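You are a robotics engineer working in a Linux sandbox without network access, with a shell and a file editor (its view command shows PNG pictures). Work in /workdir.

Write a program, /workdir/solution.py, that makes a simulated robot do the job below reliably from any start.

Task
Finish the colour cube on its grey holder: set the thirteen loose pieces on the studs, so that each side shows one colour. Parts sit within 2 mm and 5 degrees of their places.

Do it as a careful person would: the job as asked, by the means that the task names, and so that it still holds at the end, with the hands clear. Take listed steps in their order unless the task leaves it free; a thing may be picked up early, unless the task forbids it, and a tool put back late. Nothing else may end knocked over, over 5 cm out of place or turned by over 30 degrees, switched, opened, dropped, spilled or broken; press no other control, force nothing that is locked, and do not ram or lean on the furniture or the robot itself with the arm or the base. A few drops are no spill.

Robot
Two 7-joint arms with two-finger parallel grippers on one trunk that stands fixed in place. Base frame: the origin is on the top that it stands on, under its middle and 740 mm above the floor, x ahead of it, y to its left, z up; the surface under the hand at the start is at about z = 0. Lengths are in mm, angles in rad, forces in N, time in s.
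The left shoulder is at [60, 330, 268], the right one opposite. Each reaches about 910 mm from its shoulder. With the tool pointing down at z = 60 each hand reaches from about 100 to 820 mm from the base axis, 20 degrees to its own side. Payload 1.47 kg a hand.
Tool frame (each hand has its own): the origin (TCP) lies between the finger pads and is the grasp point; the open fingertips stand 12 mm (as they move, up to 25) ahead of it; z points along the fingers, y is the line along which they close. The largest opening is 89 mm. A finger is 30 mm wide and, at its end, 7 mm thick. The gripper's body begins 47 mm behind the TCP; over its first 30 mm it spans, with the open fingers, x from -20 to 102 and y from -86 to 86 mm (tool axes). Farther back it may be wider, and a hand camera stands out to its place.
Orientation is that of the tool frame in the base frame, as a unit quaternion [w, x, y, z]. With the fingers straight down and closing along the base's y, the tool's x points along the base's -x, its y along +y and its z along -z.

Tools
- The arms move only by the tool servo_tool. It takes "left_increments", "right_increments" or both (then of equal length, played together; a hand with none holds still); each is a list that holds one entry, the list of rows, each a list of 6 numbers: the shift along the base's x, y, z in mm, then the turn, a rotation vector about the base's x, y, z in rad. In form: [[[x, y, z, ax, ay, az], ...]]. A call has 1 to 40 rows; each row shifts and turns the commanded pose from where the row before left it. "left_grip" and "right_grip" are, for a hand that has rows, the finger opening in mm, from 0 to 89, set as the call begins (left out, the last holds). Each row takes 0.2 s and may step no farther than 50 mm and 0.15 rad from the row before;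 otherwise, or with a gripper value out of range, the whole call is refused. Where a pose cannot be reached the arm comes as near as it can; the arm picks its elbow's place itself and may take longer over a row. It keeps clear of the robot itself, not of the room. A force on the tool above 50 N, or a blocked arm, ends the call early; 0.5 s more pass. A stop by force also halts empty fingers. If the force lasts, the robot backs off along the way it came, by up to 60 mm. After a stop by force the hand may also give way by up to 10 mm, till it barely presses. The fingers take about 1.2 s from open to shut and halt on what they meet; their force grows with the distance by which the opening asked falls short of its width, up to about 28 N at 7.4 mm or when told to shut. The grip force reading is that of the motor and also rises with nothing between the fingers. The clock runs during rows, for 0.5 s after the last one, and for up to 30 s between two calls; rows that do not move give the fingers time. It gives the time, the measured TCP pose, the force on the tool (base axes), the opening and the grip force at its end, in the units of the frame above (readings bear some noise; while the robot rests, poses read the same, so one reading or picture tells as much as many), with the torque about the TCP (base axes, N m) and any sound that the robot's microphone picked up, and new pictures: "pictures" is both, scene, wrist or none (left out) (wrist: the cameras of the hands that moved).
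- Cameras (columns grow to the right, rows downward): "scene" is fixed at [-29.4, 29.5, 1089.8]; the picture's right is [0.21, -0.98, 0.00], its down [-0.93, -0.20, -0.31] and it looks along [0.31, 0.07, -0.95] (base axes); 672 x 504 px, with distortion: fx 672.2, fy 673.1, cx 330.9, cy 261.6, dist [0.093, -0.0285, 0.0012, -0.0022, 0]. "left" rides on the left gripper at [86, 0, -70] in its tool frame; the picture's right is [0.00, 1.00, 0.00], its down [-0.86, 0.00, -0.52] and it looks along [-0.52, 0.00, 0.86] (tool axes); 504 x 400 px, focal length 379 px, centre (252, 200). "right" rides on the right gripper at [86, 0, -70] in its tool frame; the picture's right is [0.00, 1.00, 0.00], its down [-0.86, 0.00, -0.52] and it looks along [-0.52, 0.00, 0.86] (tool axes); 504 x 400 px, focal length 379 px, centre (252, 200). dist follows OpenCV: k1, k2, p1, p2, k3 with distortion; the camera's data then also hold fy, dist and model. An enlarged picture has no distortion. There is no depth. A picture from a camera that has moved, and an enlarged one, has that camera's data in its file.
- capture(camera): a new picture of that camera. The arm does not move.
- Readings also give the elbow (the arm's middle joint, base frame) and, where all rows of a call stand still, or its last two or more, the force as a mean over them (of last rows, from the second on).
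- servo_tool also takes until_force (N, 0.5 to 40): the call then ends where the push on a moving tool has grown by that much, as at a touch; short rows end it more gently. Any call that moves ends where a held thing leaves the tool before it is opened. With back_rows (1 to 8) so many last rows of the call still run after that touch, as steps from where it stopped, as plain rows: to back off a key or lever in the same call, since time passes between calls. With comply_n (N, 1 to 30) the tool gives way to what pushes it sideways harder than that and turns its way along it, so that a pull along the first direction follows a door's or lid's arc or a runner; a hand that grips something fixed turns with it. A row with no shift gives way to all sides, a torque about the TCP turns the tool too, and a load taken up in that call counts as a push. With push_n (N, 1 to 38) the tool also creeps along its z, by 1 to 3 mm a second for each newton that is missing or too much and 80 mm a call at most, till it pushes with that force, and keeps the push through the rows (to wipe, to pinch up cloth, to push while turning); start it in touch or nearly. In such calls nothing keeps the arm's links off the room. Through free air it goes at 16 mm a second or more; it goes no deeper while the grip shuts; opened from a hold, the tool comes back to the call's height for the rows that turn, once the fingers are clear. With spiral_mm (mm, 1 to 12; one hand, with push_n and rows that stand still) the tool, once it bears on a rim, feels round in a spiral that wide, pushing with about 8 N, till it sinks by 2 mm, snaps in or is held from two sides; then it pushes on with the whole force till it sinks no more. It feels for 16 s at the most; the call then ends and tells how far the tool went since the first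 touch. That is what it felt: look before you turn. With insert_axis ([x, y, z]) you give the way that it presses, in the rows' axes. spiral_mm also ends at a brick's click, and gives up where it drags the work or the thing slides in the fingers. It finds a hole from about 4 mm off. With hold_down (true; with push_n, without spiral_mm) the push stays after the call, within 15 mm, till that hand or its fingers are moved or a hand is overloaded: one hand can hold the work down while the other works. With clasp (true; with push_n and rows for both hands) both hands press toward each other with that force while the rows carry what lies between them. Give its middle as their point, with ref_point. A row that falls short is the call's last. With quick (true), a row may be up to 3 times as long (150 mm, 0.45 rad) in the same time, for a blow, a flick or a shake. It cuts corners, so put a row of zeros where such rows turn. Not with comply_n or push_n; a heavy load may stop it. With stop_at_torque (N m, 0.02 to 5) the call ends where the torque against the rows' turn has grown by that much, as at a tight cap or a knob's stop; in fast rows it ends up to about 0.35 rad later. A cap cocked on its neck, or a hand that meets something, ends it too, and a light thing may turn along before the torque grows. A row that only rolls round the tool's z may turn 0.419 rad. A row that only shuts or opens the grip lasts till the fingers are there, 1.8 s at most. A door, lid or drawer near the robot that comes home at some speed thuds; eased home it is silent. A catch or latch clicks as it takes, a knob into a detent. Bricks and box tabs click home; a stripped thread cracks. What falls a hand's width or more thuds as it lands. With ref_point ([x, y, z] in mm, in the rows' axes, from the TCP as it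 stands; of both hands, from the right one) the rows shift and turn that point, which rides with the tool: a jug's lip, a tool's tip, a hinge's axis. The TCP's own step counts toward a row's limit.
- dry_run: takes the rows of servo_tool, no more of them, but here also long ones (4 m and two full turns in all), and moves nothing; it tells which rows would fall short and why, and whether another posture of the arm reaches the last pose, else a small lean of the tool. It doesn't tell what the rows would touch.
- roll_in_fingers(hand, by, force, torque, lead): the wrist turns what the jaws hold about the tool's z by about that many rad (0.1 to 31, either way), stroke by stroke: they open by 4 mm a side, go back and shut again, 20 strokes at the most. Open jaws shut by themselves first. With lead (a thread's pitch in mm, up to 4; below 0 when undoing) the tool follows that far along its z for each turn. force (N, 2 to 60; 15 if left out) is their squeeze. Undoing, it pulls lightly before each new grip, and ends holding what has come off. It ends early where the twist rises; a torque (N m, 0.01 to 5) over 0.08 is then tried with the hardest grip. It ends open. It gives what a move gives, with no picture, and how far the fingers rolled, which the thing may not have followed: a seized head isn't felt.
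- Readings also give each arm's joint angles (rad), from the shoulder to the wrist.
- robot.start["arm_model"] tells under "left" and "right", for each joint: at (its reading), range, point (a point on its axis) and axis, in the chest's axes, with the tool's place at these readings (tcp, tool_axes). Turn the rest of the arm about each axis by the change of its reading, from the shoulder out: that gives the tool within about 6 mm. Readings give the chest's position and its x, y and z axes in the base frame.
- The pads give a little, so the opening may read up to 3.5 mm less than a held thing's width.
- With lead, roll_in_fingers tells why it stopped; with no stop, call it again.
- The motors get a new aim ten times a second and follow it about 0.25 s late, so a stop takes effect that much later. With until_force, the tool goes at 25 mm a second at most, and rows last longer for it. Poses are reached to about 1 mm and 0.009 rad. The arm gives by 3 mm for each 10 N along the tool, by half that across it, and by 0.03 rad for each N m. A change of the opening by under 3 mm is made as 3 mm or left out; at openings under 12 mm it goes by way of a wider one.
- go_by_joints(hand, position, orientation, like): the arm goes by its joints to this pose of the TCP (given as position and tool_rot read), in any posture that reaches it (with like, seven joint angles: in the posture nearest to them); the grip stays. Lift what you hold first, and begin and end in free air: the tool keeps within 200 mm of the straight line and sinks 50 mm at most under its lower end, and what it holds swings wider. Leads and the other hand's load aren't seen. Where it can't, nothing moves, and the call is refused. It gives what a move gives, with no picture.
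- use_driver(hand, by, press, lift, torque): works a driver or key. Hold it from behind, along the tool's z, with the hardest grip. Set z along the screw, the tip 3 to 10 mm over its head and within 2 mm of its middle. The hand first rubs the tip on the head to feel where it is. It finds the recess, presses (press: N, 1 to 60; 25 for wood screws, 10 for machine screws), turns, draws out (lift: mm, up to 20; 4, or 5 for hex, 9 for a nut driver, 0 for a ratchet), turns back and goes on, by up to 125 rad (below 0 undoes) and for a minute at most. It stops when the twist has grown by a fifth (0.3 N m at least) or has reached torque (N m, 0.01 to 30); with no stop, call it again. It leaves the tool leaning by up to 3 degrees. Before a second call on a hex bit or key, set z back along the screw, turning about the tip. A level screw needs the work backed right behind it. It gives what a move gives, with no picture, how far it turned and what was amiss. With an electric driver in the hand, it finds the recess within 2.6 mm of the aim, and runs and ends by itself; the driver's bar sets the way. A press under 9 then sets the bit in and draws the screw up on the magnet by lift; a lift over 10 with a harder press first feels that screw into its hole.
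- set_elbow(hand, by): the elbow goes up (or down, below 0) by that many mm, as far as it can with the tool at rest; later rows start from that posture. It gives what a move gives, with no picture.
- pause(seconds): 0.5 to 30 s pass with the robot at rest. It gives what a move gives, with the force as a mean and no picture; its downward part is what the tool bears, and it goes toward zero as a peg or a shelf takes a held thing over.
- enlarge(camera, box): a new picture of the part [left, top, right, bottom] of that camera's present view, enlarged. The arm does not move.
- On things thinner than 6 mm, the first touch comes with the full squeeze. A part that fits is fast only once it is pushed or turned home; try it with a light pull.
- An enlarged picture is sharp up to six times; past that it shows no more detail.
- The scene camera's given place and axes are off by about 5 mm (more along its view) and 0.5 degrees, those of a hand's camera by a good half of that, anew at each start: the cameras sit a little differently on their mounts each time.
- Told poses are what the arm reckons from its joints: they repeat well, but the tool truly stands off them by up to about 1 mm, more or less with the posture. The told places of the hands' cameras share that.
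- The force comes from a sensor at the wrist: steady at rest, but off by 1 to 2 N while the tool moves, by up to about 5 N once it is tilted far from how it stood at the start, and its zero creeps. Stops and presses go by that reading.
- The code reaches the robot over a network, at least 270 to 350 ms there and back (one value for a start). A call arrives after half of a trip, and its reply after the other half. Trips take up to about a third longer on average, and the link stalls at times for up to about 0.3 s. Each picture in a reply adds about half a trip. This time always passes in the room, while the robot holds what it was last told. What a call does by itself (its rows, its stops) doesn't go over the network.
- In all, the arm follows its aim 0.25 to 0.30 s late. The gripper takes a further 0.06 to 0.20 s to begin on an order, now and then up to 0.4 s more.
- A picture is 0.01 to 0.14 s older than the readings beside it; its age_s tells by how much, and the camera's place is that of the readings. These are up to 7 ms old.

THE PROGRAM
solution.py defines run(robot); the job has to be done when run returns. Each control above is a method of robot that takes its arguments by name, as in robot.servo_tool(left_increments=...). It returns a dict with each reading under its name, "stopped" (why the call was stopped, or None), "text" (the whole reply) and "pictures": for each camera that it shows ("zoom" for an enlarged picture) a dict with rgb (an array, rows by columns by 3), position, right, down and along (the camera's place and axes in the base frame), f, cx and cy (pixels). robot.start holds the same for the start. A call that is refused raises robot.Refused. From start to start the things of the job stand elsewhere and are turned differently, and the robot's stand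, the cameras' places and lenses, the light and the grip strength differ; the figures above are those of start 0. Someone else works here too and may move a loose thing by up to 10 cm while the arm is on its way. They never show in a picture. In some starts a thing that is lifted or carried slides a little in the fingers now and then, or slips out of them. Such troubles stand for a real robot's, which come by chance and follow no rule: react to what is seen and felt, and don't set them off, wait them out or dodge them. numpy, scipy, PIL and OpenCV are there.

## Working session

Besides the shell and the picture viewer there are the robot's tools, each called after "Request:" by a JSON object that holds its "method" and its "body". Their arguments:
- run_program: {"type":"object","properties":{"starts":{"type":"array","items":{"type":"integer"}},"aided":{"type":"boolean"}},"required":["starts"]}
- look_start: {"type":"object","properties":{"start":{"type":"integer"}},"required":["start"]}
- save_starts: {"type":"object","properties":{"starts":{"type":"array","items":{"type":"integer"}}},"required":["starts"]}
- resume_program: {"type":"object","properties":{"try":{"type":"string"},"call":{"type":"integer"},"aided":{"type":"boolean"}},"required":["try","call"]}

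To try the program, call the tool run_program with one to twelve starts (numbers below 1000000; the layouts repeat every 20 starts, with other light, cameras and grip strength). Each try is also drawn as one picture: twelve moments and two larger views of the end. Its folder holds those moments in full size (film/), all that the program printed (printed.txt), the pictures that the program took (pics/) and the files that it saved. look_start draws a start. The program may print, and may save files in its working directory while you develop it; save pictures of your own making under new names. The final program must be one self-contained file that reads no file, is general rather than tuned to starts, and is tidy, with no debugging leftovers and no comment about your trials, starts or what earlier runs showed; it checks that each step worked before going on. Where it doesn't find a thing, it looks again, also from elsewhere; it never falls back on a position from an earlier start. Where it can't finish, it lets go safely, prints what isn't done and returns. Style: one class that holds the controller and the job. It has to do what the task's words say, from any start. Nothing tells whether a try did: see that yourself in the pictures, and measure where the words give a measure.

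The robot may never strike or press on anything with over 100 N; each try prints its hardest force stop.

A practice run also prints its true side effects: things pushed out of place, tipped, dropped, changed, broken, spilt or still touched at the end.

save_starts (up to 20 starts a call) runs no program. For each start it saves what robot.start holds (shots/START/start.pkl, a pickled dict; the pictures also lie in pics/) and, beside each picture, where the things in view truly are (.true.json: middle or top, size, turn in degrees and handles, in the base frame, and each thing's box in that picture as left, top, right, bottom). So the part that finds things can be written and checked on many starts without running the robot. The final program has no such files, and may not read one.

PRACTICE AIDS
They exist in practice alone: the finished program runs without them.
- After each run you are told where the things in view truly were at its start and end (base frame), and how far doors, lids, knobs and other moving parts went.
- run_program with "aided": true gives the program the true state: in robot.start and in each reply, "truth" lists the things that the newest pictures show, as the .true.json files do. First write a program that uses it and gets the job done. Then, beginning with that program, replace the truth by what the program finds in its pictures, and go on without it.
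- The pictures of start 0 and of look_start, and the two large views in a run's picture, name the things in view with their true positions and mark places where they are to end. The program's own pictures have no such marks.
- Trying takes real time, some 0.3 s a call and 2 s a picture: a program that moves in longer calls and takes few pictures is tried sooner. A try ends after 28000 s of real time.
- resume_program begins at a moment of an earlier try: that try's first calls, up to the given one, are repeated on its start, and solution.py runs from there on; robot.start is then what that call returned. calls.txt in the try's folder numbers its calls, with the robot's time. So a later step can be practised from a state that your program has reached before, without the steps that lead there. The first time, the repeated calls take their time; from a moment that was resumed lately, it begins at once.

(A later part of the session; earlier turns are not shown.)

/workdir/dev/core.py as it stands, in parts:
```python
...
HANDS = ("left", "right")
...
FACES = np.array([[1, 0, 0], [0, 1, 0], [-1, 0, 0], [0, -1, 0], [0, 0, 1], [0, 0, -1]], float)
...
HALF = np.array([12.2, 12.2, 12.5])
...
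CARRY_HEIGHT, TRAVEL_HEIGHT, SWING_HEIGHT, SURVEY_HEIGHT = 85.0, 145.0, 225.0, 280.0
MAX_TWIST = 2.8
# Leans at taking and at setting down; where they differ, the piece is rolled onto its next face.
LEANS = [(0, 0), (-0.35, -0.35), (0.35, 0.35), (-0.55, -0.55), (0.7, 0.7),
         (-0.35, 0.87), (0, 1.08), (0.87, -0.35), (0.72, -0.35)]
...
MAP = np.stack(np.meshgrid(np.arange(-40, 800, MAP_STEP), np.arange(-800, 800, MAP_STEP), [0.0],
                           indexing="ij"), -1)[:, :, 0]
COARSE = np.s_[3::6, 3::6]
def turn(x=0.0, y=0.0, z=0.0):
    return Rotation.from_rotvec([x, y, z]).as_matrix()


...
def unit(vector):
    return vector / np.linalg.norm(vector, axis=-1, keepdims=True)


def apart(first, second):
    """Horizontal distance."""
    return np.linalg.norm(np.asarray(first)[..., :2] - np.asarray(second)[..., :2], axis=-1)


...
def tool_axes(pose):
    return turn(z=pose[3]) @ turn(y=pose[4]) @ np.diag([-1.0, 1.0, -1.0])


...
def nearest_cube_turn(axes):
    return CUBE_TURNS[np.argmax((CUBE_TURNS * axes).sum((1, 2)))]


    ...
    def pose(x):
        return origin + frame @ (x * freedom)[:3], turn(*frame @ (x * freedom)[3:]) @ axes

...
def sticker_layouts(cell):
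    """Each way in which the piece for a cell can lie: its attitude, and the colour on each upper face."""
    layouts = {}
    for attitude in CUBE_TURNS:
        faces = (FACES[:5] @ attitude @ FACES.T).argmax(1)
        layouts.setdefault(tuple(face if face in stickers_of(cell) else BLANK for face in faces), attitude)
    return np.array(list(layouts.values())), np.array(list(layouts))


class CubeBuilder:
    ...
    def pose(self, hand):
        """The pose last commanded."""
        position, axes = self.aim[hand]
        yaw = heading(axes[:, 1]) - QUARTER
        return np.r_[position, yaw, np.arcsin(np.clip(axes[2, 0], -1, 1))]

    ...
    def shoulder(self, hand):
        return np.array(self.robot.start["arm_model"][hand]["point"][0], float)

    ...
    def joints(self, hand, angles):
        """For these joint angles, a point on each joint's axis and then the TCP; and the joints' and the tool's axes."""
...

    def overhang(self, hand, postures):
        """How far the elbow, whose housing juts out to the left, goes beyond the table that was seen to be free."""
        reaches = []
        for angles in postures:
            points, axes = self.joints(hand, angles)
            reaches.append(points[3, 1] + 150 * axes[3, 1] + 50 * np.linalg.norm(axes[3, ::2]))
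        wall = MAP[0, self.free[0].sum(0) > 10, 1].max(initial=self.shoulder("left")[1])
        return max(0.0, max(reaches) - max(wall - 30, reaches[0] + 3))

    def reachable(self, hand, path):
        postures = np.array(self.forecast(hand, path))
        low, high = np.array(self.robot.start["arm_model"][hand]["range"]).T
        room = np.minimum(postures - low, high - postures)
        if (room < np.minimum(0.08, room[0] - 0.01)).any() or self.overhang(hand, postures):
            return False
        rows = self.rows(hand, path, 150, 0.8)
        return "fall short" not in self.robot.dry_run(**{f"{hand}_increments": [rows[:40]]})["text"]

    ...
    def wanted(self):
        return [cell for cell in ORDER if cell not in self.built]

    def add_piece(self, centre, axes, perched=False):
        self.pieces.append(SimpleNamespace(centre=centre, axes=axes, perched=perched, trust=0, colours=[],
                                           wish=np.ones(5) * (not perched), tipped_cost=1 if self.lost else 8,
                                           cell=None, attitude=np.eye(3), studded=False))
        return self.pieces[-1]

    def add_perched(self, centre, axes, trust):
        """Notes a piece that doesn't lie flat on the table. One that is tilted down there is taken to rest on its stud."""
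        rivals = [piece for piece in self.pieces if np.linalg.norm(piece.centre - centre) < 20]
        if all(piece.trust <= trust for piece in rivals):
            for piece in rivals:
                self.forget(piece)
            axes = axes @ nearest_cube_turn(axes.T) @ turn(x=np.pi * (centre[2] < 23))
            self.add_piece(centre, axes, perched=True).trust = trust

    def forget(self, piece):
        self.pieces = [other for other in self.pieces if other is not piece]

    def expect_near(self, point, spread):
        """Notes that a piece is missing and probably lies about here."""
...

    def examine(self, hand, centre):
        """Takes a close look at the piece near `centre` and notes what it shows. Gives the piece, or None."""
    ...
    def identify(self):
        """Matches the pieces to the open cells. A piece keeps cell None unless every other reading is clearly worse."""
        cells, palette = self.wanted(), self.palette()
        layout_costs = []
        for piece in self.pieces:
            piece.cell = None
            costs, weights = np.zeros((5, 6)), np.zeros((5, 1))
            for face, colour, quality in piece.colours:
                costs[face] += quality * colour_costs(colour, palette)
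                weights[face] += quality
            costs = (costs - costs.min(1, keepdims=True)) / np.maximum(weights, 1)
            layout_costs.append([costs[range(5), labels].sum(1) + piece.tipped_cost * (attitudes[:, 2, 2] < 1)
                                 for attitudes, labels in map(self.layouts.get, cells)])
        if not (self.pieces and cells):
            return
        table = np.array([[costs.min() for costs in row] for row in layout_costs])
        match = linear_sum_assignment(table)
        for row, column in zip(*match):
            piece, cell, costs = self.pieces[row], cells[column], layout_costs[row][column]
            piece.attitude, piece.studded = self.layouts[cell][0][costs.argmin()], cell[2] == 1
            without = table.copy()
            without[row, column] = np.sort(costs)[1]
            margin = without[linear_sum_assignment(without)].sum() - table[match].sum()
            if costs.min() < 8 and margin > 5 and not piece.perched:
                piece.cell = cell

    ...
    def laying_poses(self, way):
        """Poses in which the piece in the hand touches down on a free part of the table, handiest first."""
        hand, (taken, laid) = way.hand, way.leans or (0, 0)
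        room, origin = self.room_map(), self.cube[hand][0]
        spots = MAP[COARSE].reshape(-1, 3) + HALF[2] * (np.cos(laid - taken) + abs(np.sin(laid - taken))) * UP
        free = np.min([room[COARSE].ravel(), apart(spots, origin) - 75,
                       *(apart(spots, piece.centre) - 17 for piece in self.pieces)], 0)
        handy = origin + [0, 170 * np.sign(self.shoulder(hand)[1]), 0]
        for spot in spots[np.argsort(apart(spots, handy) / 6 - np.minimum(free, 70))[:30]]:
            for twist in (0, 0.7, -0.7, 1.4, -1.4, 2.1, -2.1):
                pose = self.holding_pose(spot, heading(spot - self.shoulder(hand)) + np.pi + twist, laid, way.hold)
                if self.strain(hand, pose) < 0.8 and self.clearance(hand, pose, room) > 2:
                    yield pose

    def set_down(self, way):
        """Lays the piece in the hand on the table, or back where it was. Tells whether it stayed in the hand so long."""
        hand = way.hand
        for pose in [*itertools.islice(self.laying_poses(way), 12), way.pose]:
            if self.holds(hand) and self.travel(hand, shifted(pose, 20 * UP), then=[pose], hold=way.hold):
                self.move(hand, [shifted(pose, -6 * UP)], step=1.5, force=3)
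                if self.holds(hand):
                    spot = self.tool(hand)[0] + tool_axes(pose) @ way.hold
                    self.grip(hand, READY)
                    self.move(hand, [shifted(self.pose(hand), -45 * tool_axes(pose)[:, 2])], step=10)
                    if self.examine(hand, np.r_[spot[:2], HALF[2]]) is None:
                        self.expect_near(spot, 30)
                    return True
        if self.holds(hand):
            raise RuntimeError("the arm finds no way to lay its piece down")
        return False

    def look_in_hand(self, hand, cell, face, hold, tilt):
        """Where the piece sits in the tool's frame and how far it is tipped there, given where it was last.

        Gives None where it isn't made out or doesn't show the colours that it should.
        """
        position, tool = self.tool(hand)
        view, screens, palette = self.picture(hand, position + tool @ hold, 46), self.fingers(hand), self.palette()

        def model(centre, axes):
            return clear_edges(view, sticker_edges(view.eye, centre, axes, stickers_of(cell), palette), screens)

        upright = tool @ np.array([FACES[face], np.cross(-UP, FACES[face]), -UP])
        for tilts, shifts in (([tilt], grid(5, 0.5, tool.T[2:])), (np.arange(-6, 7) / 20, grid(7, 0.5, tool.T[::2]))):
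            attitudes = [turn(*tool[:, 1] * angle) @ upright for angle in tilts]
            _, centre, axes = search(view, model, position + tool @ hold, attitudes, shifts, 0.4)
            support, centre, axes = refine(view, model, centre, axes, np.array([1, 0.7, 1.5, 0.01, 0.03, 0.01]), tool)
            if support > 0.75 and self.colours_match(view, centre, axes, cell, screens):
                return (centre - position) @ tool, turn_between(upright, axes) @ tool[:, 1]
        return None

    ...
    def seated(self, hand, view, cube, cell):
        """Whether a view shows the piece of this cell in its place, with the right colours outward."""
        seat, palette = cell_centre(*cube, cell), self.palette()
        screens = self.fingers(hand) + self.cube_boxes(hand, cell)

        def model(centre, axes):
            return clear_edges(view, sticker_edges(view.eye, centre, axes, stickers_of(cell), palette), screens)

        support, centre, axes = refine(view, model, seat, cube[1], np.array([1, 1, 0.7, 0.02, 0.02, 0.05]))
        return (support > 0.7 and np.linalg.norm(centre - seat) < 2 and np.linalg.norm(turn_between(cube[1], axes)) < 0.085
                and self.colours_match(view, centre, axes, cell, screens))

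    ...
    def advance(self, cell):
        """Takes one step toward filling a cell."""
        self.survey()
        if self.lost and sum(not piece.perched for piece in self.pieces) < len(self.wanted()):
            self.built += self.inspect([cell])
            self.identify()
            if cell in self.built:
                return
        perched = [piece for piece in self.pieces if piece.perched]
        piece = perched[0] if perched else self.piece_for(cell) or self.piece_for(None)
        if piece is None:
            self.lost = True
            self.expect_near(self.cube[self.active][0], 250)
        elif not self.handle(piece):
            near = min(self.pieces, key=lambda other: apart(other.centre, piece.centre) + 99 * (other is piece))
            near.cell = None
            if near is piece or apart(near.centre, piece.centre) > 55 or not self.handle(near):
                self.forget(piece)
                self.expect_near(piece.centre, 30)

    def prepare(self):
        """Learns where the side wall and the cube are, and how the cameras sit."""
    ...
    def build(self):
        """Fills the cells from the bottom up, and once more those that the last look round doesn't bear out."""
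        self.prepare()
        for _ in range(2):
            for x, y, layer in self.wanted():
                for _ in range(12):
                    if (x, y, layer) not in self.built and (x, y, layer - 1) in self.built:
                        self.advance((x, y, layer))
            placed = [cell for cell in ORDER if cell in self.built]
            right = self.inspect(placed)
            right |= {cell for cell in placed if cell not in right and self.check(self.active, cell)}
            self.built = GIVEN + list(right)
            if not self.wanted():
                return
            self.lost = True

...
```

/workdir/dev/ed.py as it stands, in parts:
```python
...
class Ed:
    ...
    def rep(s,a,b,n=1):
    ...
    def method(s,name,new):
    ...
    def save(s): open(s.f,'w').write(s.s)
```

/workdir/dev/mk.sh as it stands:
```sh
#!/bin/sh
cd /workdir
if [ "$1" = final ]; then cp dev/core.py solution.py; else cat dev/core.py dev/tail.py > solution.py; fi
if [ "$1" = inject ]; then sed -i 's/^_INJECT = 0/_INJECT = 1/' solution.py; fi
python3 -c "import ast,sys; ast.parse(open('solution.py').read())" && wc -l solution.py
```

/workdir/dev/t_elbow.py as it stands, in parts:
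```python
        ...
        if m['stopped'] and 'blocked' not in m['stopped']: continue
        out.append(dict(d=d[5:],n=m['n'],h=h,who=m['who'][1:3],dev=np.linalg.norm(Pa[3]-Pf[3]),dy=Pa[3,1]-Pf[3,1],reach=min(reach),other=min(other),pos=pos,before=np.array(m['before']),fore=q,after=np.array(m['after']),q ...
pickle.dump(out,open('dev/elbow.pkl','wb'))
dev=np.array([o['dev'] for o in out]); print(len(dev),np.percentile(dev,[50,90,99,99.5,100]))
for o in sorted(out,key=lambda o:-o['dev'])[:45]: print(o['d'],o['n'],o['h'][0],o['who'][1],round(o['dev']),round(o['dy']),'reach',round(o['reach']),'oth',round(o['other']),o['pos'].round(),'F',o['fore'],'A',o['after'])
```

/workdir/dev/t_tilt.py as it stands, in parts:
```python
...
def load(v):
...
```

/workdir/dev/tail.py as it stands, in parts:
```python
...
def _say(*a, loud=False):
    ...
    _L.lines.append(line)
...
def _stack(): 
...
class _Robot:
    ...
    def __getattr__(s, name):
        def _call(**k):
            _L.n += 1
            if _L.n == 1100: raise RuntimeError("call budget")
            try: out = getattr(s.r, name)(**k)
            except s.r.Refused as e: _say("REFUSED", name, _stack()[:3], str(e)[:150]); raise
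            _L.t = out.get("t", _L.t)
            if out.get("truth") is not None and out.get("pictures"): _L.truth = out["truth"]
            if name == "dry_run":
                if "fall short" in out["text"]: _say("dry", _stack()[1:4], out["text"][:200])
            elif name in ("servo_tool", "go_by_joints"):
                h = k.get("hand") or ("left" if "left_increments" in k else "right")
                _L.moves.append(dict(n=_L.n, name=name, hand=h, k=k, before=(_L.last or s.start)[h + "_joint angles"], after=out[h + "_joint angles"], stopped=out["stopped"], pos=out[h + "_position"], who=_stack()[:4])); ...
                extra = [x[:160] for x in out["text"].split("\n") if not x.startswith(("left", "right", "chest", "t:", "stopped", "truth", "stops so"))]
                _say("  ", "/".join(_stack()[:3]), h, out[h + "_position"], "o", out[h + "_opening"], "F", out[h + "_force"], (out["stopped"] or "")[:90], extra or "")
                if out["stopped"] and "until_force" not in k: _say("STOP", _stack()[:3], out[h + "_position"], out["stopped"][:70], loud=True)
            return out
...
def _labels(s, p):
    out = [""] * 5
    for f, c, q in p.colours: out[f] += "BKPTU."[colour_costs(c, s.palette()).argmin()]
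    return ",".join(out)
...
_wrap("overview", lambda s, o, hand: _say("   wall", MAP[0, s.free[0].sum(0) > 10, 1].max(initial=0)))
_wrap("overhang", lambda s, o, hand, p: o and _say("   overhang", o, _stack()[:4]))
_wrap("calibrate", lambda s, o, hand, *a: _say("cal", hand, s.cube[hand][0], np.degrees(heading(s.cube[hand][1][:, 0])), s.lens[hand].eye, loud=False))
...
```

```bash
cd /workdir && python3 - <<'E'
import re
s=open('dev/t_elbow.py').read()
s=s.replace("qmax=np.abs(Q).max(0)","qmax=np.abs(Q).max(0),Q=np.array(Q),wall=C.MAP[0,free[0].sum(0)>10,1].max(),across=min((np.sign(me.shoulder(h)[1])*me.joints(h,x)[0][[4,7],1]).min() for x in Q),worst=worst(me,h,Q)")
s=s.replace("out=[]\n","""out=[]
def worst(me,h,Q):
    r=[]
    for q in Q:
        P,A=me.joints(h,q)
        for sw in np.arange(-3,4)*0.4:
            S=C.turn(*sw*C.unit(P[4]-P[0])); e=P[0]+S@(P[3]-P[0]); a=S@A[3]; r.append(e[1]+150*a[1]+50*np.linalg.norm(a[::2]))
    return max(r)
""",1)
s=s[:s.index("for o in sorted(out")]
open('dev/t_elbow.py','w').write(s)
E
python3 dev/t_elbow.py; python3 - <<'E'
import pickle,numpy as np
from collections import Counter
np.set_printoptions(precision=2,suppress=True,linewidth=220)
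O=pickle.load(open('/workdir/dev/elbow.pkl','rb'))
def cr(o): return o['Q'][:,3].max()>2.95 or o['Q'][:,5].min()<0.6 or o['across']<-170
P=[o for o in O if not cr(o)]
print(len(P),len(O))
for o in sorted(P,key=lambda o:-o['dev'])[:14]: print(o['d'],o['n'],o['h'][0],o['who'][1],round(o['dev']),round(o['dy']),'reach',round(o['reach']),'oth',round(o['other']),'acr',round(o['across']),o['pos'].round(),o['Q'][:,3].max().round(2),o['Q'][:,5].min().round(2))
L=[o for o in O if o['h']=='left']
F=[o for o in L if cr(o) and o['worst']>o['wall']-30]
print(len(L),sum(map(cr,L)),len(F)); print(Counter(o['d'] for o in F)); 
for o in F[:70]: print(o['d'],o['n'],o['who'],round(o['dev']),'worst',round(o['worst']),o['wall'],'acr',round(o['across']),o['pos'].round(),o['Q'][:,3].max().round(2),o['Q'][:,5].min().round(2))
print({o['d'].split('start')[1]:o['wall'] for o in O})
E
```

```text
2596 [  1.51   4.67  19.18  37.76 430.62]
2047 2596
013_start2 391 r place 63 -25 reach 439 oth 194 acr -135 [262.  67. 149.] 2.33 0.62
014_start12 515 l survey 25 9 reach 335 oth 357 acr 63 [280. 159. 225.] 2.7 0.96
015_start7 226 l check 24 -17 reach 404 oth 424 acr -13 [343. -13. 146.] 2.4 0.85
015_start15 134 l pick 22 13 reach 422 oth 251 acr -98 [144. -94.  88.] 2.36 0.71
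014_start10 482 r inspect 20 11 reach 514 oth 348 acr -120 [337. 120. 164.] 1.99 0.92
014_start10 470 r inspect 20 11 reach 514 oth 347 acr -121 [336. 121. 164.] 2.0 0.91
015_start14 695 l travel 19 -9 reach 362 oth 299 acr 22 [240. 111. 225.] 2.57 0.99
014_start10 619 r inspect 18 -4 reach 419 oth 344 acr -120 [256.  40. 164.] 2.34 0.91
013_start2 412 r inspect 18 -4 reach 398 oth 308 acr -120 [207.  40. 165.] 2.4 0.89
014_start9 266 l pick 15 -11 reach 300 oth 512 acr 20 [431.  23.  87.] 2.74 0.81
014_start8 340 r inspect 14 11 reach 368 oth 394 acr 9 [338. -89. 165.] 2.53 0.83
013_start2 42 l calibrate 14 10 reach 304 oth 354 acr -63 [294. 137. 260.] 2.73 0.83
015_start7 102 l pick 13 -5 reach 307 oth 360 acr 27 [106.  26.  79.] 2.81 0.61
014_start10 801 r inspect 13 -4 reach 418 oth 345 acr -120 [259.  40. 165.] 2.36 0.83
1152 293 189
Counter({'015_start0': 32, '014_start9': 13, '015_start14': 13, '014_start11': 12, '014_start13': 10, '015_start15': 10, '013_start2': 8, '014_start16': 8, '014_start8': 8, '015_start7': 8, '015_start1': 7, '015_start10': 7, '015_start9': 7, '013_start13': 6, '013_start5': 5, '014_start10': 5, '014_start12': 5, '015_start17': 5, '013_start3': 4, '013_start8': 4, '013_start6': 3, '013_start9': 3, '013_start11': 2, '013_start12': 2, '013_start4': 2})
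013_start11 122 ['travel', 'place'] 0 worst 706 544.0 acr -34 [266. -34. 123.] 2.89 0.44
013_start11 279 ['travel', 'pick'] 5 worst 703 544.0 acr -307 [ 223. -307.   86.] 2.77 0.83
013_start12 128 ['travel', 'place'] 0 worst 659 604.0 acr 17 [366.  17. 124.] 2.52 0.51
013_start12 219 ['travel', 'pick'] 2 worst 703 604.0 acr -233 [ 209. -234.   86.] 2.78 0.83
013_start13 108 ['travel', 'place'] 3 worst 671 552.0 acr -33 [366. -33. 124.] 2.52 0.5
013_start13 169 ['travel', 'place'] 2 worst 530 552.0 acr -32 [310. -32. 123.] 2.32 0.57
013_start13 215 ['travel', 'place'] 1 worst 574 552.0 acr -60 [369. -60. 149.] 2.41 0.53
013_start13 281 ['travel', 'set_down'] 9 worst 648 552.0 acr -211 [329. 174.  55.] 3.06 -0.02
013_start13 284 ['set_down', 'handle'] 4 worst 650 552.0 acr 173 [315. 181.  78.] 3.09 -0.18
013_start13 286 ['swing', 'survey'] 4 worst 661 552.0 acr 182 [315. 182. 225.] 3.1 0.18
013_start2 131 ['travel', 'pick'] 2 worst 703 652.0 acr -231 [ 259. -232.   88.] 2.77 0.83
013_start2 248 ['travel', 'place'] 1 worst 644 652.0 acr 40 [259.  39. 148.] 2.78 0.44
013_start2 288 ['travel', 'place'] 1 worst 647 652.0 acr 10 [290.  10. 150.] 2.6 0.48
013_start2 327 ['pick', 'handle'] 0 worst 708 652.0 acr 332 [250. 379.  35.] 2.98 0.74
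013_start2 330 ['travel', 'set_down'] 6 worst 708 652.0 acr 207 [281. 218.  55.] 3.02 0.56
013_start2 333 ['set_down', 'handle'] 1 worst 636 652.0 acr 197 [273. 205.  77.] 3.01 0.46
013_start2 341 ['travel', 'pick'] 3 worst 680 652.0 acr 221 [284. 221.  87.] 3.0 0.7
013_start2 347 ['travel', 'place'] 1 worst 681 652.0 acr 13 [315.  14. 148.] 3.02 0.46
013_start3 166 ['travel', 'set_down'] 2 worst 623 600.0 acr -249 [335. 146.  54.] 2.75 0.51
013_start3 169 ['set_down', 'handle'] 1 worst 624 600.0 acr 146 [335. 146.  79.] 2.75 0.42
013_start3 207 ['travel', 'place'] 1 worst 680 600.0 acr 17 [311.  17. 124.] 2.97 0.47
013_start3 388 ['travel', 'place'] 2 worst 604 600.0 acr -38 [365. -38. 149.] 2.51 0.51
013_start4 352 ['travel', 'place'] 2 worst 674 560.0 acr -86 [366. -86. 149.] 2.52 0.5
013_start4 374 ['travel', 'place'] 3 worst 614 560.0 acr -87 [312. -87. 148.] 2.86 0.45
013_start5 171 ['travel', 'place'] 1 worst 667 596.0 acr 18 [313.  19. 124.] 2.86 0.44
013_start5 279 ['travel', 'place'] 1 worst 602 596.0 acr -42 [338. -42. 149.] 2.35 0.56
013_start5 344 ['travel', 'place'] 1 worst 608 596.0 acr -38 [311. -38. 149.] 2.72 0.46
013_start5 359 ['travel', 'pick'] 6 worst 704 596.0 acr -63 [322. 299.  86.] 2.95 0.67
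013_start5 365 ['travel', 'place'] 1 worst 706 596.0 acr 17 [312.  17. 149.] 2.99 0.45
013_start6 117 ['travel', 'place'] 1 worst 698 704.0 acr 118 [367. 118. 124.] 2.61 0.55
013_start6 291 ['travel', 'place'] 1 worst 687 704.0 acr 58 [339.  58. 148.] 2.68 0.46
013_start6 332 ['travel', 'place'] 1 worst 674 704.0 acr 63 [366.  63. 149.] 2.52 0.58
013_start8 138 ['travel', 'place'] 3 worst 707 604.0 acr 18 [366.  18. 123.] 2.91 0.45
013_start8 313 ['travel', 'place'] 1 worst 611 604.0 acr -10 [369. -10. 148.] 2.55 0.49
013_start8 418 ['travel', 'place'] 1 worst 677 604.0 acr -39 [341. -39. 148.] 2.9 0.46
013_start8 529 ['travel', 'pick'] 5 worst 703 604.0 acr -250 [ 178. -251.   73.] 2.76 0.54
013_start9 28 ['travel', 'calibrate'] 7 worst 699 500.0 acr -171 [ 290. -171.  135.] 2.75 0.83
013_start9 40 ['travel', 'calibrate'] 2 worst 478 500.0 acr -210 [289. -10. 259.] 2.39 0.83
013_start9 223 ['travel', 'pick'] 4 worst 641 500.0 acr -337 [ 193. -337.   88.] 2.64 0.84
014_start10 135 ['travel', 'place'] 1 worst 669 652.0 acr 64 [333.  65. 124.] 2.88 0.44
014_start10 184 ['travel', 'place'] 1 worst 679 652.0 acr 68 [367.  68. 123.] 2.88 0.45
014_start10 241 ['travel', 'set_down'] 3 worst 627 652.0 acr 12 [341. 216.  60.] 2.52 0.43
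014_start10 262 ['swing', 'travel'] 2 worst 673 652.0 acr 217 [328. 217. 225.] 2.88 0.41
014_start10 285 ['travel', 'place'] 2 worst 666 652.0 acr 15 [408.  15. 123.] 2.88 0.45
014_start11 120 ['travel', 'place'] 0 worst 706 552.0 acr -34 [266. -33. 123.] 2.88 0.44
014_start11 242 ['travel', 'pick'] 5 worst 703 552.0 acr -306 [ 223. -307.   86.] 2.77 0.84
014_start11 368 ['swing', 'travel'] 1 worst 602 552.0 acr 139 [288. 146. 225.] 2.87 0.42
014_start11 453 ['travel', 'set_down'] 4 worst 611 552.0 acr 146 [286. 145.  54.] 2.89 0.42
014_start11 456 ['set_down', 'handle'] 1 worst 609 552.0 acr 145 [287. 145.  79.] 2.88 0.41
014_start11 526 ['travel', 'set_down'] 6 worst 600 552.0 acr 141 [287. 146.  55.] 2.89 0.42
014_start11 529 ['set_down', 'handle'] 2 worst 588 552.0 acr 145 [287. 146.  81.] 2.86 0.45
014_start11 725 ['travel', 'set_down'] 4 worst 606 552.0 acr 143 [287. 145.  54.] 2.88 0.42
014_start11 728 ['set_down', 'handle'] 1 worst 606 552.0 acr 145 [287. 145.  80.] 2.87 0.42
014_start11 748 ['travel', 'set_down'] 1 worst 697 552.0 acr 142 [293. 163.  51.] 2.89 0.42
014_start11 770 ['travel', 'place'] 2 worst 610 552.0 acr -29 [239. -28. 148.] 2.9 0.46
014_start11 932 ['travel', 'place'] 0 worst 522 552.0 acr -86 [212. -86. 149.] 2.48 0.51
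014_start12 142 ['travel', 'place'] 1 worst 661 604.0 acr 18 [352.  18. 124.] 2.52 0.5
014_start12 183 ['travel', 'place'] 1 worst 658 604.0 acr 17 [366.  17. 124.] 2.92 0.44
014_start12 527 ['travel', 'place'] 1 worst 660 604.0 acr -38 [338. -38. 149.] 2.91 0.44
014_start12 593 ['travel', 'place'] 0 worst 591 604.0 acr -37 [312. -37. 148.] 2.63 0.48
014_start12 614 ['travel', 'place'] 1 worst 617 604.0 acr 17 [312.  17. 149.] 2.52 0.52
014_start13 112 ['travel', 'place'] 0 worst 670 552.0 acr -32 [366. -32. 124.] 2.52 0.5
014_start13 172 ['travel', 'place'] 2 worst 528 552.0 acr -31 [310. -31. 124.] 2.32 0.56
014_start13 174 ['travel', 'set_down'] 2 worst 630 552.0 acr -29 [331. 172.  62.] 2.8 0.53
014_start13 177 ['set_down', 'handle'] 0 worst 632 552.0 acr 170 [332. 170.  88.] 2.8 0.45
014_start13 186 ['travel', 'place'] 1 worst 637 552.0 acr -31 [311. -31. 124.] 2.81 0.44
014_start13 231 ['travel', 'place'] 1 worst 574 552.0 acr -60 [368. -60. 149.] 2.41 0.53
014_start13 433 ['travel', 'set_down'] 2 worst 639 552.0 acr -32 [337. 170.  54.] 2.79 0.5
014_start13 436 ['set_down', 'handle'] 1 worst 640 552.0 acr 170 [337. 170.  79.] 2.79 0.41
014_start13 447 ['travel', 'place'] 2 worst 637 552.0 acr -86 [311. -86. 149.] 2.8 0.44
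{'11': np.float64(552.0), '12': np.float64(604.0), '13': np.float64(552.0), '2': np.float64(652.0), '3': np.float64(600.0), '4': np.float64(560.0), '5': np.float64(596.0), '6': np.float64(704.0), '8': np.float64(604.0), '9': np.float64(500.0), '10': np.float64(648.0), '16': np.float64(600.0), '17': np.float64(556.0), '0': np.float64(700.0), '1': np.float64(500.0), '14': np.float64(580.0), '15': np.float64(556.0), '7': np.float64(652.0)}
```

```bash
cd /workdir && python3 - <<'E'
import pickle,numpy as np
np.set_printoptions(precision=2,suppress=True,linewidth=220)
M,free,start=pickle.load(open('runs/015_start1/moves.pkl','rb'))
m=[m for m in M if m['n']==170][0]
rows=np.round(m['k']['left_increments'][0],4).tolist()
print(len(rows))
open('solution.py','w').write(f'''
def run(robot):
    rows={rows}
    for n in (len(rows), 22, 18, 14, 5):
        r=robot.dry_run(left_increments=[rows[:n]])
        print(n, {{k:v for k,v in r.items() if k not in ("pictures","truth")}})
''')
O=pickle.load(open('/workdir/dev/elbow.pkl','rb'))
for o in sorted(O,key=lambda o:-o['dev'])[:22]: print(o['d'],o['n'],o['h'][0],o['who'][1],round(o['dev']),round(o['dy']),'reach',round(o['reach']),'acr',round(o['across']),o['pos'].round(),'j4',o['Q'][:,3].max().round(2),'j6',o['Q'][:,5].min().round(2),'j5',np.abs(o['Q'][:,4]).max().round(2),'j3',np.abs(o['Q'][:,2]).max().round(2),'j7',o['Q'][-1,6].round(2))
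E
```

```text
31
015_start1 170 l pick 431 296 reach 298 acr -333 [ 286. -333.   86.] j4 2.75 j6 0.84 j5 0.66 j3 1.08 j7 1.48
014_start9 533 l survey 333 -48 reach 228 acr 63 [229.  63. 225.] j4 3.05 j6 0.22 j5 1.1 j3 1.72 j7 1.83
015_start1 856 l pick 293 -112 reach 314 acr -46 [495.  92.  88.] j4 2.71 j6 -1.17 j5 2.36 j3 1.06 j7 -0.56
015_start1 692 l set_down 260 104 reach 264 acr -308 [309.  54.  55.] j4 2.85 j6 -0.39 j5 1.48 j3 2.2 j7 0.26
014_start12 509 l set_down 249 71 reach 249 acr -118 [306. 171.  85.] j4 3.01 j6 -0.0 j5 0.86 j3 1.63 j7 1.47
015_start7 114 l set_down 193 192 reach 222 acr 288 [282. 320.  54.] j4 3.07 j6 0.73 j5 0.73 j3 0.79 j7 1.61
014_start10 449 r set_down 152 -135 reach 336 acr 19 [ 335. -139.   55.] j4 2.75 j6 0.49 j5 0.64 j3 1.91 j7 -0.31
014_start10 160 l set_down 123 35 reach 244 acr -27 [325. 208.  54.] j4 3.03 j6 0.23 j5 0.46 j3 1.79 j7 1.83
014_start9 126 l pick 109 19 reach 291 acr -335 [ 190. -336.   88.] j4 2.77 j6 0.5 j5 1.19 j3 1.54 j7 1.82
015_start10 326 r survey 64 62 reach 214 acr 186 [ 319. -186.  224.] j4 3.11 j6 0.33 j5 1.43 j3 1.09 j7 -1.6
013_start2 391 r place 63 -25 reach 439 acr -135 [262.  67. 149.] j4 2.33 j6 0.62 j5 0.37 j3 1.42 j7 -1.94
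013_start11 475 r park 52 48 reach 466 acr -176 [ 67. 176. 226.] j4 2.24 j6 0.43 j5 0.56 j3 0.22 j7 1.8
014_start12 354 r travel 44 -44 reach 378 acr 24 [504. -28. 225.] j4 2.27 j6 -0.2 j5 2.49 j3 0.65 j7 1.63
015_start1 243 r pick 38 -30 reach 225 acr 297 [ 285. -338.   79.] j4 3.04 j6 0.93 j5 0.77 j3 0.84 j7 1.0
014_start11 248 l place 37 9 reach 416 acr -307 [209. -60. 149.] j4 2.35 j6 0.88 j5 0.54 j3 1.92 j7 -1.69
015_start9 126 l pick 37 3 reach 292 acr -336 [ 194. -337.   87.] j4 2.77 j6 0.83 j5 0.53 j3 1.53 j7 2.09
013_start11 285 l place 34 8 reach 418 acr -308 [210. -61. 149.] j4 2.35 j6 0.89 j5 0.54 j3 1.91 j7 -1.68
014_start12 515 l survey 25 9 reach 335 acr 63 [280. 159. 225.] j4 2.7 j6 0.96 j5 0.95 j3 1.25 j7 1.99
015_start7 179 r set_down 25 -20 reach 276 acr 50 [ 338. -204.   51.] j4 2.91 j6 0.42 j5 0.72 j3 2.1 j7 -2.52
015_start7 226 l check 24 -17 reach 404 acr -13 [343. -13. 146.] j4 2.4 j6 0.85 j5 0.31 j3 1.73 j7 -0.04
015_start15 134 l pick 22 13 reach 422 acr -98 [144. -94.  88.] j4 2.36 j6 0.71 j5 0.47 j3 1.4 j7 1.31
015_start1 992 r handle 22 -18 reach 246 acr 240 [ 285. -319.   56.] j4 3.03 j6 0.66 j5 0.22 j3 0.89 j7 1.78
```

Request:
{"method": "resume_program", "body": {"try": "runs/015_start1", "call": 166, "aided": true}}

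```text
start 1: the program ran to its end; ended at 276 s after 5 calls; force stops 0; side effects: none; picture: runs/016_start1/film.png
truly, at the start (base frame, mm): studded piece middle [340.0, 265.0, 17.0], turned 178.0 degrees; studded piece middle [330.0, -11.0, 17.0], turned 61.0 degrees; studded piece middle [175.0, -422.0, 17.0], turned 75.0 degrees; studded piece middle [249.0, 88.0, 17.0], turned -123.0 degrees; plain piece middle [202.0, -199.0, 12.0], turned 145.0 degrees; edge piece middle [252.0, -36.0, 12.0], turned 75.0 degrees; edge piece middle [428.0, 18.0, 12.0], turned -134.0 degrees; edge piece middle [346.0, -466.0, 12.0], turned -174.0 degrees; edge piece middle [476.0, -132.0, 12.0], turned 59.0 degrees; corner piece middle [349.0, -259.0, 12.0], turned -40.0 degrees; corner piece middle [306.0, 136.0, 12.0], turned 169.0 degrees; corner piece middle [282.0, -180.0, 12.0], turned 5.0 degrees; corner piece middle [191.0, -291.0, 12.0], turned -159.0 degrees; tennis ball middle [532.0, 159.0, 33.0], turned 108.0 degrees; cube leaflet middle [633.0, -110.0, 133.0], turned -90.0 degrees
truly, at the end (base frame, mm): studded piece middle [364.0, -85.0, 59.0], turned -90.0 degrees; studded piece middle [364.0, -135.0, 59.0], turned -90.0 degrees; studded piece middle [284.0, -332.0, 17.0], turned 89.0 degrees; studded piece middle [249.0, 88.0, 17.0], turned -123.0 degrees; plain piece middle [202.0, -199.0, 12.0], turned 145.0 degrees; edge piece middle [252.0, -36.0, 12.0], turned 75.0 degrees; edge piece middle [428.0, 18.0, 12.0], turned -134.0 degrees; edge piece middle [346.0, -466.0, 12.0], turned -174.0 degrees; edge piece middle [476.0, -132.0, 12.0], turned 59.0 degrees; corner piece middle [349.0, -259.0, 12.0], turned -40.0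 degrees; corner piece middle [306.0, 136.0, 12.0], turned 169.0 degrees; corner piece middle [282.0, -180.0, 12.0], turned 5.0 degrees; corner piece middle [191.0, -291.0, 12.0], turned -159.0 degrees; tennis ball middle [532.0, 159.0, 33.0], turned 108.0 degrees; cube leaflet middle [633.0, -110.0, 133.0], turned -90.0 degrees
31 {'stopped': None, 'text': 'every row is in reach', 'every row is in reach': ''}
22 {'stopped': None, 'text': 'every row is in reach', 'every row is in reach': ''}
18 {'stopped': None, 'text': 'every row is in reach', 'every row is in reach': ''}
14 {'stopped': None, 'text': 'every row is in reach', 'every row is in reach': ''}
5 {'stopped': None, 'text': 'every row is in reach', 'every row is in reach': ''}
```

```bash
cd /workdir && python3 - <<'E'
import pickle,numpy as np
from collections import Counter
np.set_printoptions(precision=2,suppress=True,linewidth=220)
O=pickle.load(open('/workdir/dev/elbow.pkl','rb'))
def cr(o): return 'E'*(o['Q'][:,3].max()>2.98).item()+'W'*(o['Q'][:,5].min()<0.36).item()+'A'*(o['across']<-130).item()+'S'*(np.abs(o['Q'][:,2]).max()>1.85).item()
P=[o for o in O if not cr(o)]
print(len(P),len(O))
for o in sorted(P,key=lambda o:-o['dev'])[:6]: print(o['d'],o['n'],o['h'][0],o['who'][1],round(o['dev']),round(o['dy']))
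L=[o for o in O if o['h']=='left' and o['who'][0]=='travel']
F=[o for o in L if cr(o) and o['worst']>o['wall']-30]
print(len(L),len(F)); print(Counter((o['who'][1],cr(o)) for o in F)); 
for o in F:
    if o['who'][1]!='set_down': print(o['d'],o['n'],o['who'][1],cr(o),round(o['dev']),'worst',round(o['worst']),o['wall'],'acr',round(o['across']),o['pos'].round(),o['Q'][:,3].max().round(2),o['Q'][:,5].min().round(2))
E
```

```text
2246 2596
014_start12 515 l survey 25 9
015_start7 226 l check 24 -17
015_start15 134 l pick 22 13
014_start10 619 r inspect 18 -4
015_start14 535 l pick 15 7
014_start8 340 r inspect 14 11
842 60
Counter({('pick', 'A'): 23, ('calibrate', 'A'): 12, ('place', 'E'): 7, ('set_down', 'E'): 4, ('pick', 'E'): 3, ('pick', 'AS'): 3, ('set_down', 'A'): 2, ('set_down', 'EWA'): 1, ('pick', 'S'): 1, ('set_down', 'EWS'): 1, ('pick', 'W'): 1, ('set_down', 'W'): 1, ('set_down', 'S'): 1})
013_start11 43 calibrate A 6 worst 527 544.0 acr -158 [233.  42. 260.] 2.63 0.84
013_start11 279 pick A 5 worst 703 544.0 acr -307 [ 223. -307.   86.] 2.77 0.83
013_start12 219 pick A 2 worst 703 604.0 acr -233 [ 209. -234.   86.] 2.78 0.83
013_start12 311 pick A 3 worst 703 604.0 acr -146 [ 318. -147.   79.] 2.75 0.8
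013_start13 43 calibrate A 3 worst 524 552.0 acr -160 [335.  40. 260.] 2.42 0.84
013_start2 131 pick A 2 worst 703 652.0 acr -231 [ 259. -232.   88.] 2.77 0.83
013_start2 341 pick E 3 worst 680 652.0 acr 221 [284. 221.  87.] 3.0 0.7
013_start2 347 place E 1 worst 681 652.0 acr 13 [315.  14. 148.] 3.02 0.46
013_start5 365 place E 1 worst 706 596.0 acr 17 [312.  17. 149.] 2.99 0.45
013_start8 529 pick A 5 worst 703 604.0 acr -250 [ 178. -251.   73.] 2.76 0.54
013_start9 28 calibrate A 7 worst 699 500.0 acr -171 [ 290. -171.  135.] 2.75 0.83
013_start9 40 calibrate A 2 worst 478 500.0 acr -210 [289. -10. 259.] 2.39 0.83
013_start9 223 pick A 4 worst 641 500.0 acr -337 [ 193. -337.   88.] 2.64 0.84
014_start11 43 calibrate A 7 worst 528 552.0 acr -158 [234.  42. 259.] 2.63 0.83
014_start11 242 pick A 5 worst 703 552.0 acr -306 [ 223. -307.   86.] 2.77 0.84
014_start13 43 calibrate A 3 worst 525 552.0 acr -159 [337.  41. 260.] 2.42 0.83
014_start16 129 pick E 8 worst 612 600.0 acr 142 [213. 142.  87.] 3.0 0.78
014_start16 135 place E 1 worst 582 600.0 acr -36 [367. -36. 123.] 3.02 0.51
014_start16 214 pick A 2 worst 703 600.0 acr -166 [ 413. -167.   87.] 2.76 0.83
014_start9 28 calibrate A 7 worst 699 500.0 acr -171 [ 288. -171.  135.] 2.75 0.84
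014_start9 40 calibrate A 3 worst 477 500.0 acr -210 [290. -10. 261.] 2.39 0.84
014_start9 126 pick A 109 worst 699 500.0 acr -335 [ 190. -336.   88.] 2.77 0.5
014_start9 189 pick AS 8 worst 699 500.0 acr -356 [ 236. -357.   88.] 2.76 0.82
014_start9 266 pick S 15 worst 688 500.0 acr 20 [431.  23.  87.] 2.74 0.81
015_start0 614 place E 1 worst 708 700.0 acr 58 [339.  59. 149.] 3.02 0.44
015_start1 170 pick A 431 worst 699 500.0 acr -333 [ 286. -333.   86.] 2.75 0.84
015_start1 685 pick A 4 worst 699 500.0 acr -166 [ 308. -166.  145.] 2.75 0.89
015_start1 856 pick W 293 worst 561 500.0 acr -46 [495.  92.  88.] 2.71 -1.17
015_start1 947 pick A 15 worst 699 500.0 acr -293 [ 193. -294.   87.] 2.77 0.83
015_start10 338 pick A 3 worst 703 648.0 acr -143 [ 331. -144.   87.] 2.75 0.83
015_start14 166 pick A 2 worst 703 580.0 acr -142 [ 320. -142.   86.] 2.75 0.81
015_start14 347 pick A 1 worst 703 580.0 acr -151 [ 256. -151.  145.] 2.77 0.82
015_start14 541 place E 1 worst 610 580.0 acr 20 [288.  21. 148.] 3.0 0.46
015_start15 43 calibrate A 6 worst 530 556.0 acr -161 [287.  39. 260.] 2.53 0.83
015_start15 347 pick A 2 worst 703 556.0 acr -213 [ 308. -214.   87.] 2.75 0.84
015_start15 542 pick A 3 worst 703 556.0 acr -145 [ 183. -146.   87.] 2.8 0.76
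015_start15 567 pick A 2 worst 703 556.0 acr -276 [ 261. -276.   88.] 2.76 0.84
015_start17 42 calibrate A 3 worst 527 556.0 acr -157 [343.  43. 260.] 2.41 0.83
015_start17 356 place E 4 worst 680 556.0 acr -60 [370. -60. 149.] 2.99 0.46
015_start17 440 pick A 7 worst 703 556.0 acr -363 [ 217. -363.   87.] 2.77 0.84
015_start7 209 pick A 7 worst 703 652.0 acr -239 [ 253. -239.   87.] 2.77 0.84
015_start7 349 pick A 1 worst 703 652.0 acr -159 [ 272. -159.  145.] 2.77 0.82
015_start7 527 pick E 6 worst 638 652.0 acr 158 [237. 158.  87.] 3.0 0.71
015_start7 533 place E 1 worst 634 652.0 acr 13 [289.  13. 149.] 3.03 0.46
015_start9 28 calibrate A 6 worst 699 500.0 acr -170 [ 288. -171.  135.] 2.76 0.83
015_start9 40 calibrate A 3 worst 476 500.0 acr -212 [290. -12. 261.] 2.38 0.84
015_start9 126 pick A 37 worst 699 500.0 acr -336 [ 194. -337.   87.] 2.77 0.83
015_start9 189 pick AS 19 worst 699 500.0 acr -355 [ 237. -356.   87.] 2.76 0.81
015_start9 318 pick A 4 worst 699 500.0 acr -358 [ 245. -358.   87.] 2.75 0.84
015_start9 525 pick AS 15 worst 699 500.0 acr -242 [ 189. -243.   87.] 2.78 0.87
```

```bash
cd /workdir && python3 - <<'E'
import pickle,numpy as np,cv2
ims=[]
for d in ('015_start0','015_start1','015_start10'):
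    M,free,start=pickle.load(open(f'runs/{d}/moves.pkl','rb'))
    im=(free.all(0)[::-1,::-1]*255).astype(np.uint8); ims.append(im); ims.append(im[:4]*0+128)
a=cv2.cvtColor(np.vstack(ims),cv2.COLOR_GRAY2BGR); s=cv2.imread('start0/pics/000_scene.png')
a=cv2.resize(a,(int(a.shape[1]*s.shape[0]/a.shape[0]),s.shape[0]))
cv2.imwrite('view/b.png',np.hstack([s,a]))
E
```

```text
(no output)
```

View /workdir/view/b.png

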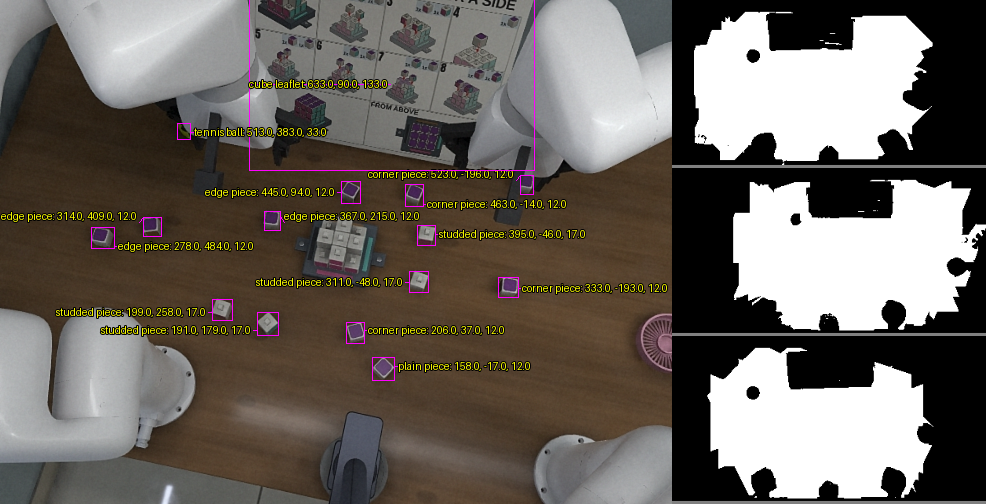

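```bash
cd /workdir && cat dev/ed.py && python3 - <<'E'
import sys; sys.path.insert(0,'dev')
from ed import Ed
e=Ed()
e.method('overhang','''    def cramped(self, hand, angles):
        """Whether a posture is one for which the arm may put its elbow elsewhere: folded, singular or far across."""
        across = (self.joints(hand, angles)[0][4:, 1] * np.sign(self.shoulder(hand)[1])).min()
        return abs(angles[2]) > 1.85 or angles[3] > 2.98 or angles[5] < 0.36 or across < -130

    def overhang(self, hand, postures, swivels=(0.0,)):
        """How far the elbow, whose housing juts out to the left, goes beyond the table that was seen to be free."""
        reaches = []
        for angles, swivel in itertools.product(postures, swivels):
            points, axes = self.joints(hand, angles)
            spin = turn(*swivel * unit(points[4] - points[0]))
            elbow, axis = points[0] + spin @ (points[3] - points[0]), spin @ axes[3]
            reaches.append(elbow[1] + 150 * axis[1] + 50 * np.linalg.norm(axis[::2]))
        wall = MAP[0, self.free[0].sum(0) > 10, 1].max(initial=self.shoulder("left")[1])
        return max(0.0, max(reaches) - max(wall - 30, reaches[0] + 3))
''')
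e.rep('''        if (room < np.minimum(0.08, room[0] - 0.01)).any() or self.overhang(hand, postures):
''','''        swivels = SWIVELS if any(self.cramped(hand, angles) for angles in postures) else SWIVELS[:1]
        if (room < np.minimum(0.08, room[0] - 0.01)).any() or self.overhang(hand, postures, swivels):
''')
e.rep('''MAX_TWIST = 2.8
''','''MAX_TWIST = 2.8
SWIVELS = (0.0, -0.4, 0.4, -0.8, 0.8, -1.2, 1.2)
''')
# six faces of evidence
e.rep('''    """Each way in which the piece for a cell can lie: its attitude, and the colour on each upper face."""''','''    """Each way in which the piece for a cell can lie: its attitude, and the colour on each face."""''')
e.rep('''        faces = (FACES[:5] @ attitude @ FACES.T).argmax(1)
''','''        faces = (FACES @ attitude @ FACES.T).argmax(1)
''')
e.rep('''            costs, weights = np.zeros((5, 6)), np.zeros((5, 1))''','''            costs, weights = np.zeros((6, 6)), np.zeros((6, 1))''')
e.rep('''costs[range(5), labels]''','''costs[range(6), labels]''')
e.rep('''        free = np.min([room[COARSE].ravel(), apart(spots, origin) - 75,
''','''        free = np.min([room[COARSE].ravel(), apart(spots, origin) - 75,
                       *(3 * (apart(spots, self.shoulder(other)) - 265) for other in HANDS),
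''')
e.rep('''np.linalg.norm(centre - seat) < 2 and''','''np.linalg.norm(centre - seat) < 3 and''')
e.save()
E
grep -n "way.pose\|way.skew\|self.grasp" dev/core.py
```

```text
import re
class Ed:
    def __init__(s,f='/workdir/dev/core.py'): s.f=f; s.s=open(f).read()
    def rep(s,a,b,n=1):
        assert s.s.count(a)==n,(s.s.count(a),a)
        s.s=s.s.replace(a,b)
    def method(s,name,new):
        m=re.search(r'(    @staticmethod\n)?    def %s\(self.*?(?=\n\n    (?:def |@|# )|\n\n\n)'%name,s.s,re.S); assert m,name
        s.s=s.s[:m.start()]+new.strip('\n')+s.s[m.end():]
    def func(s,name,new):
        m=re.search(r'^def %s\(.*?(?=\n\n\n)'%name,s.s,re.S|re.M); assert m,name
        s.s=s.s[:m.start()]+new.strip('\n')+s.s[m.end():]
    def save(s): open(s.f,'w').write(s.s)
454:        self.grasp = None
1011:            way.key, way.strain = (piece.cell, way.hand, way.face, way.leans), self.strain(way.hand, way.pose)
1012:            own, other = (apart(way.pose, self.shoulder(way.hand) * [1, side, 1]) for side in (1, -1))
1017:                gap = self.clearance(way.hand, way.pose, room, piece)
1035:        hand, pose = way.hand, way.pose
1052:                self.grasp = way
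1087:        for pose in [*itertools.islice(self.laying_poses(way), 12), way.pose]:
1323:        if self.grasp is not None and self.holds(self.grasp.hand):
1325:                self.set_down(self.grasp)
```

```bash
cd /workdir && python3 - <<'E'
import sys; sys.path.insert(0,'dev')
from ed import Ed
e=Ed()
e.rep('''                self.forget(piece)
                self.grasp = way
''','''                self.forget(piece)
                self.grasp = way
                way.piece, way.axes = piece, tool_axes(pose).T @ turn(z=way.skew) @ piece.axes
''')
e.rep('''                    if self.examine(hand, np.r_[spot[:2], HALF[2]]) is None:
                        self.expect_near(spot, 30)
                    return True
''','''                    self.note_laid(way, pose, np.r_[spot[:2], HALF[2]])
                    return True
''')
e.rep('''    def look_in_hand(self''','''    def note_laid(self, way, pose, spot):
        """Looks at a piece that was just laid down; if it lies as expected, the colours seen before still count."""
        piece = self.add_piece(spot, turn(z=pose[3]))
        roll = nearest_cube_turn(piece.axes.T @ tool_axes(pose) @ way.axes)
        faces = (FACES @ roll.T @ FACES.T).argmax(1)
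        piece.colours = [(faces[face], colour, 0.7 * quality) for face, colour, quality in way.piece.colours]
        if self.examine(way.hand, spot) is not piece:
            self.forget(piece)
            self.expect_near(spot, 30)

    def look_in_hand(self''')
e.rep('''                self.forget(piece)
                self.expect_near(piece.centre, 30)
''','''                self.forget(piece)
                self.expect_near(piece.centre, 30)
                self.free |= apart(MAP, piece.centre) < 38
''')
e.rep('''        """Takes one step toward filling a cell."""''','''        """Takes one step toward filling a cell. A piece that is hemmed in has its neighbour moved, or less margin."""''')
e.rep('''        """Fills the cells from the bottom up, and once more those that the last look round doesn't bear out."""
        self.prepare()
        for _ in range(2):
            for x, y, layer in self.wanted():
                for _ in range(12):
                    if (x, y, layer) not in self.built and (x, y, layer - 1) in self.built:
                        self.advance((x, y, layer))
''','''        """Fills the cells layer by layer, and once more those that the last look round doesn't bear out."""
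        self.prepare()
        for _ in range(3):
            for cell in self.wanted():
                for _ in range(9):
                    if cell not in self.built and cell[2] == self.wanted()[0][2]:
                        self.advance(cell)
''')
e.save()
t=Ed('/workdir/dev/tail.py')
t.rep("out = [\"\"] * 5","out = [\"\"] * 6")
t.rep("hand, p: o and","hand, *p: o and")
t.rep("_L.n == 1100","_L.n == 1300")
t.rep('''                if out["stopped"] and "until_force" not in k:''','''                if "leant" in out["text"]: _say("LEAN", _stack()[:3], extra, loud=True)
                if out["stopped"] and "until_force" not in k:''')
t.save()
E
cat dev/t_ways.py | head -40
```

```text
import sys,pickle,time; sys.path.insert(0,'/workdir/dev')
from core import *
S=pickle.load(open('/workdir/shots/0/start.pkl','rb'))
me=CubeBuilder(SimpleNamespace(start=S)); o=np.array([339.,-10,0]); me.cube={h:(o,np.eye(3)) for h in HANDS}; me.free|=apart(MAP,o)<330; me.built+=ORDER[:-1]; me.active='left'
for dirn in ((1,0),(-1,0),(0,1)):
  for gap in (0.5,6,12,20):
    out=[]
    for yaw in (0,10,20,30,45):
        a=np.radians(yaw); c=o+np.r_[np.array(dirn)*(54+gap+12.2*(np.cos(a)+np.sin(a)))+(np.array([30,0]) if dirn[1] else 0),12.5]
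        me.pieces=[]; p=me.add_piece(c,turn(z=a)); p.cell=ORDER[-1]; p.attitude=np.eye(3); t=time.time(); w=me.ways(p)
        out.append('none' if not w else f'{w[0].leans} {w[0].hold[::2].astype(int)} {w[0].skew}')
    print(dirn,gap,' | '.join(out),round(time.time()-t,1))
```

```bash
cd /workdir && sh dev/mk.sh inject && python3 dev/t_ways.py | head -4
```

```text
1446 solution.py
(1, 0) 0.5 (-0.35, -0.35) [ 0 29] 0 | (-0.55, -0.55) [ 0 29] 0 | (0, 0) [-4 22] -0.3 | (0.7, 0.7) [ 0 29] 0 | (0.7, 0.7) [ 0 29] -0.3 2.8
(1, 0) 6 None [ 0 30] 0 | (0, 0) [-4 22] 0 | (0, 0) [-4 22] 0 | (0, 0) [-4 22] -0.3 | (0.7, 0.7) [ 0 29] 0 1.4
(1, 0) 12 None [ 0 30] 0 | None [ 0 30] 0 | None [ 0 30] 0 | (0, 0) [-4 22] 0 | (0, 0) [-4 22] -0.3 1.1
(1, 0) 20 None [ 0 30] 0 | None [ 0 30] 0 | None [ 0 30] 0 | None [ 0 30] 0 | (0, 0) [-4 22] -0.3 1.1
```

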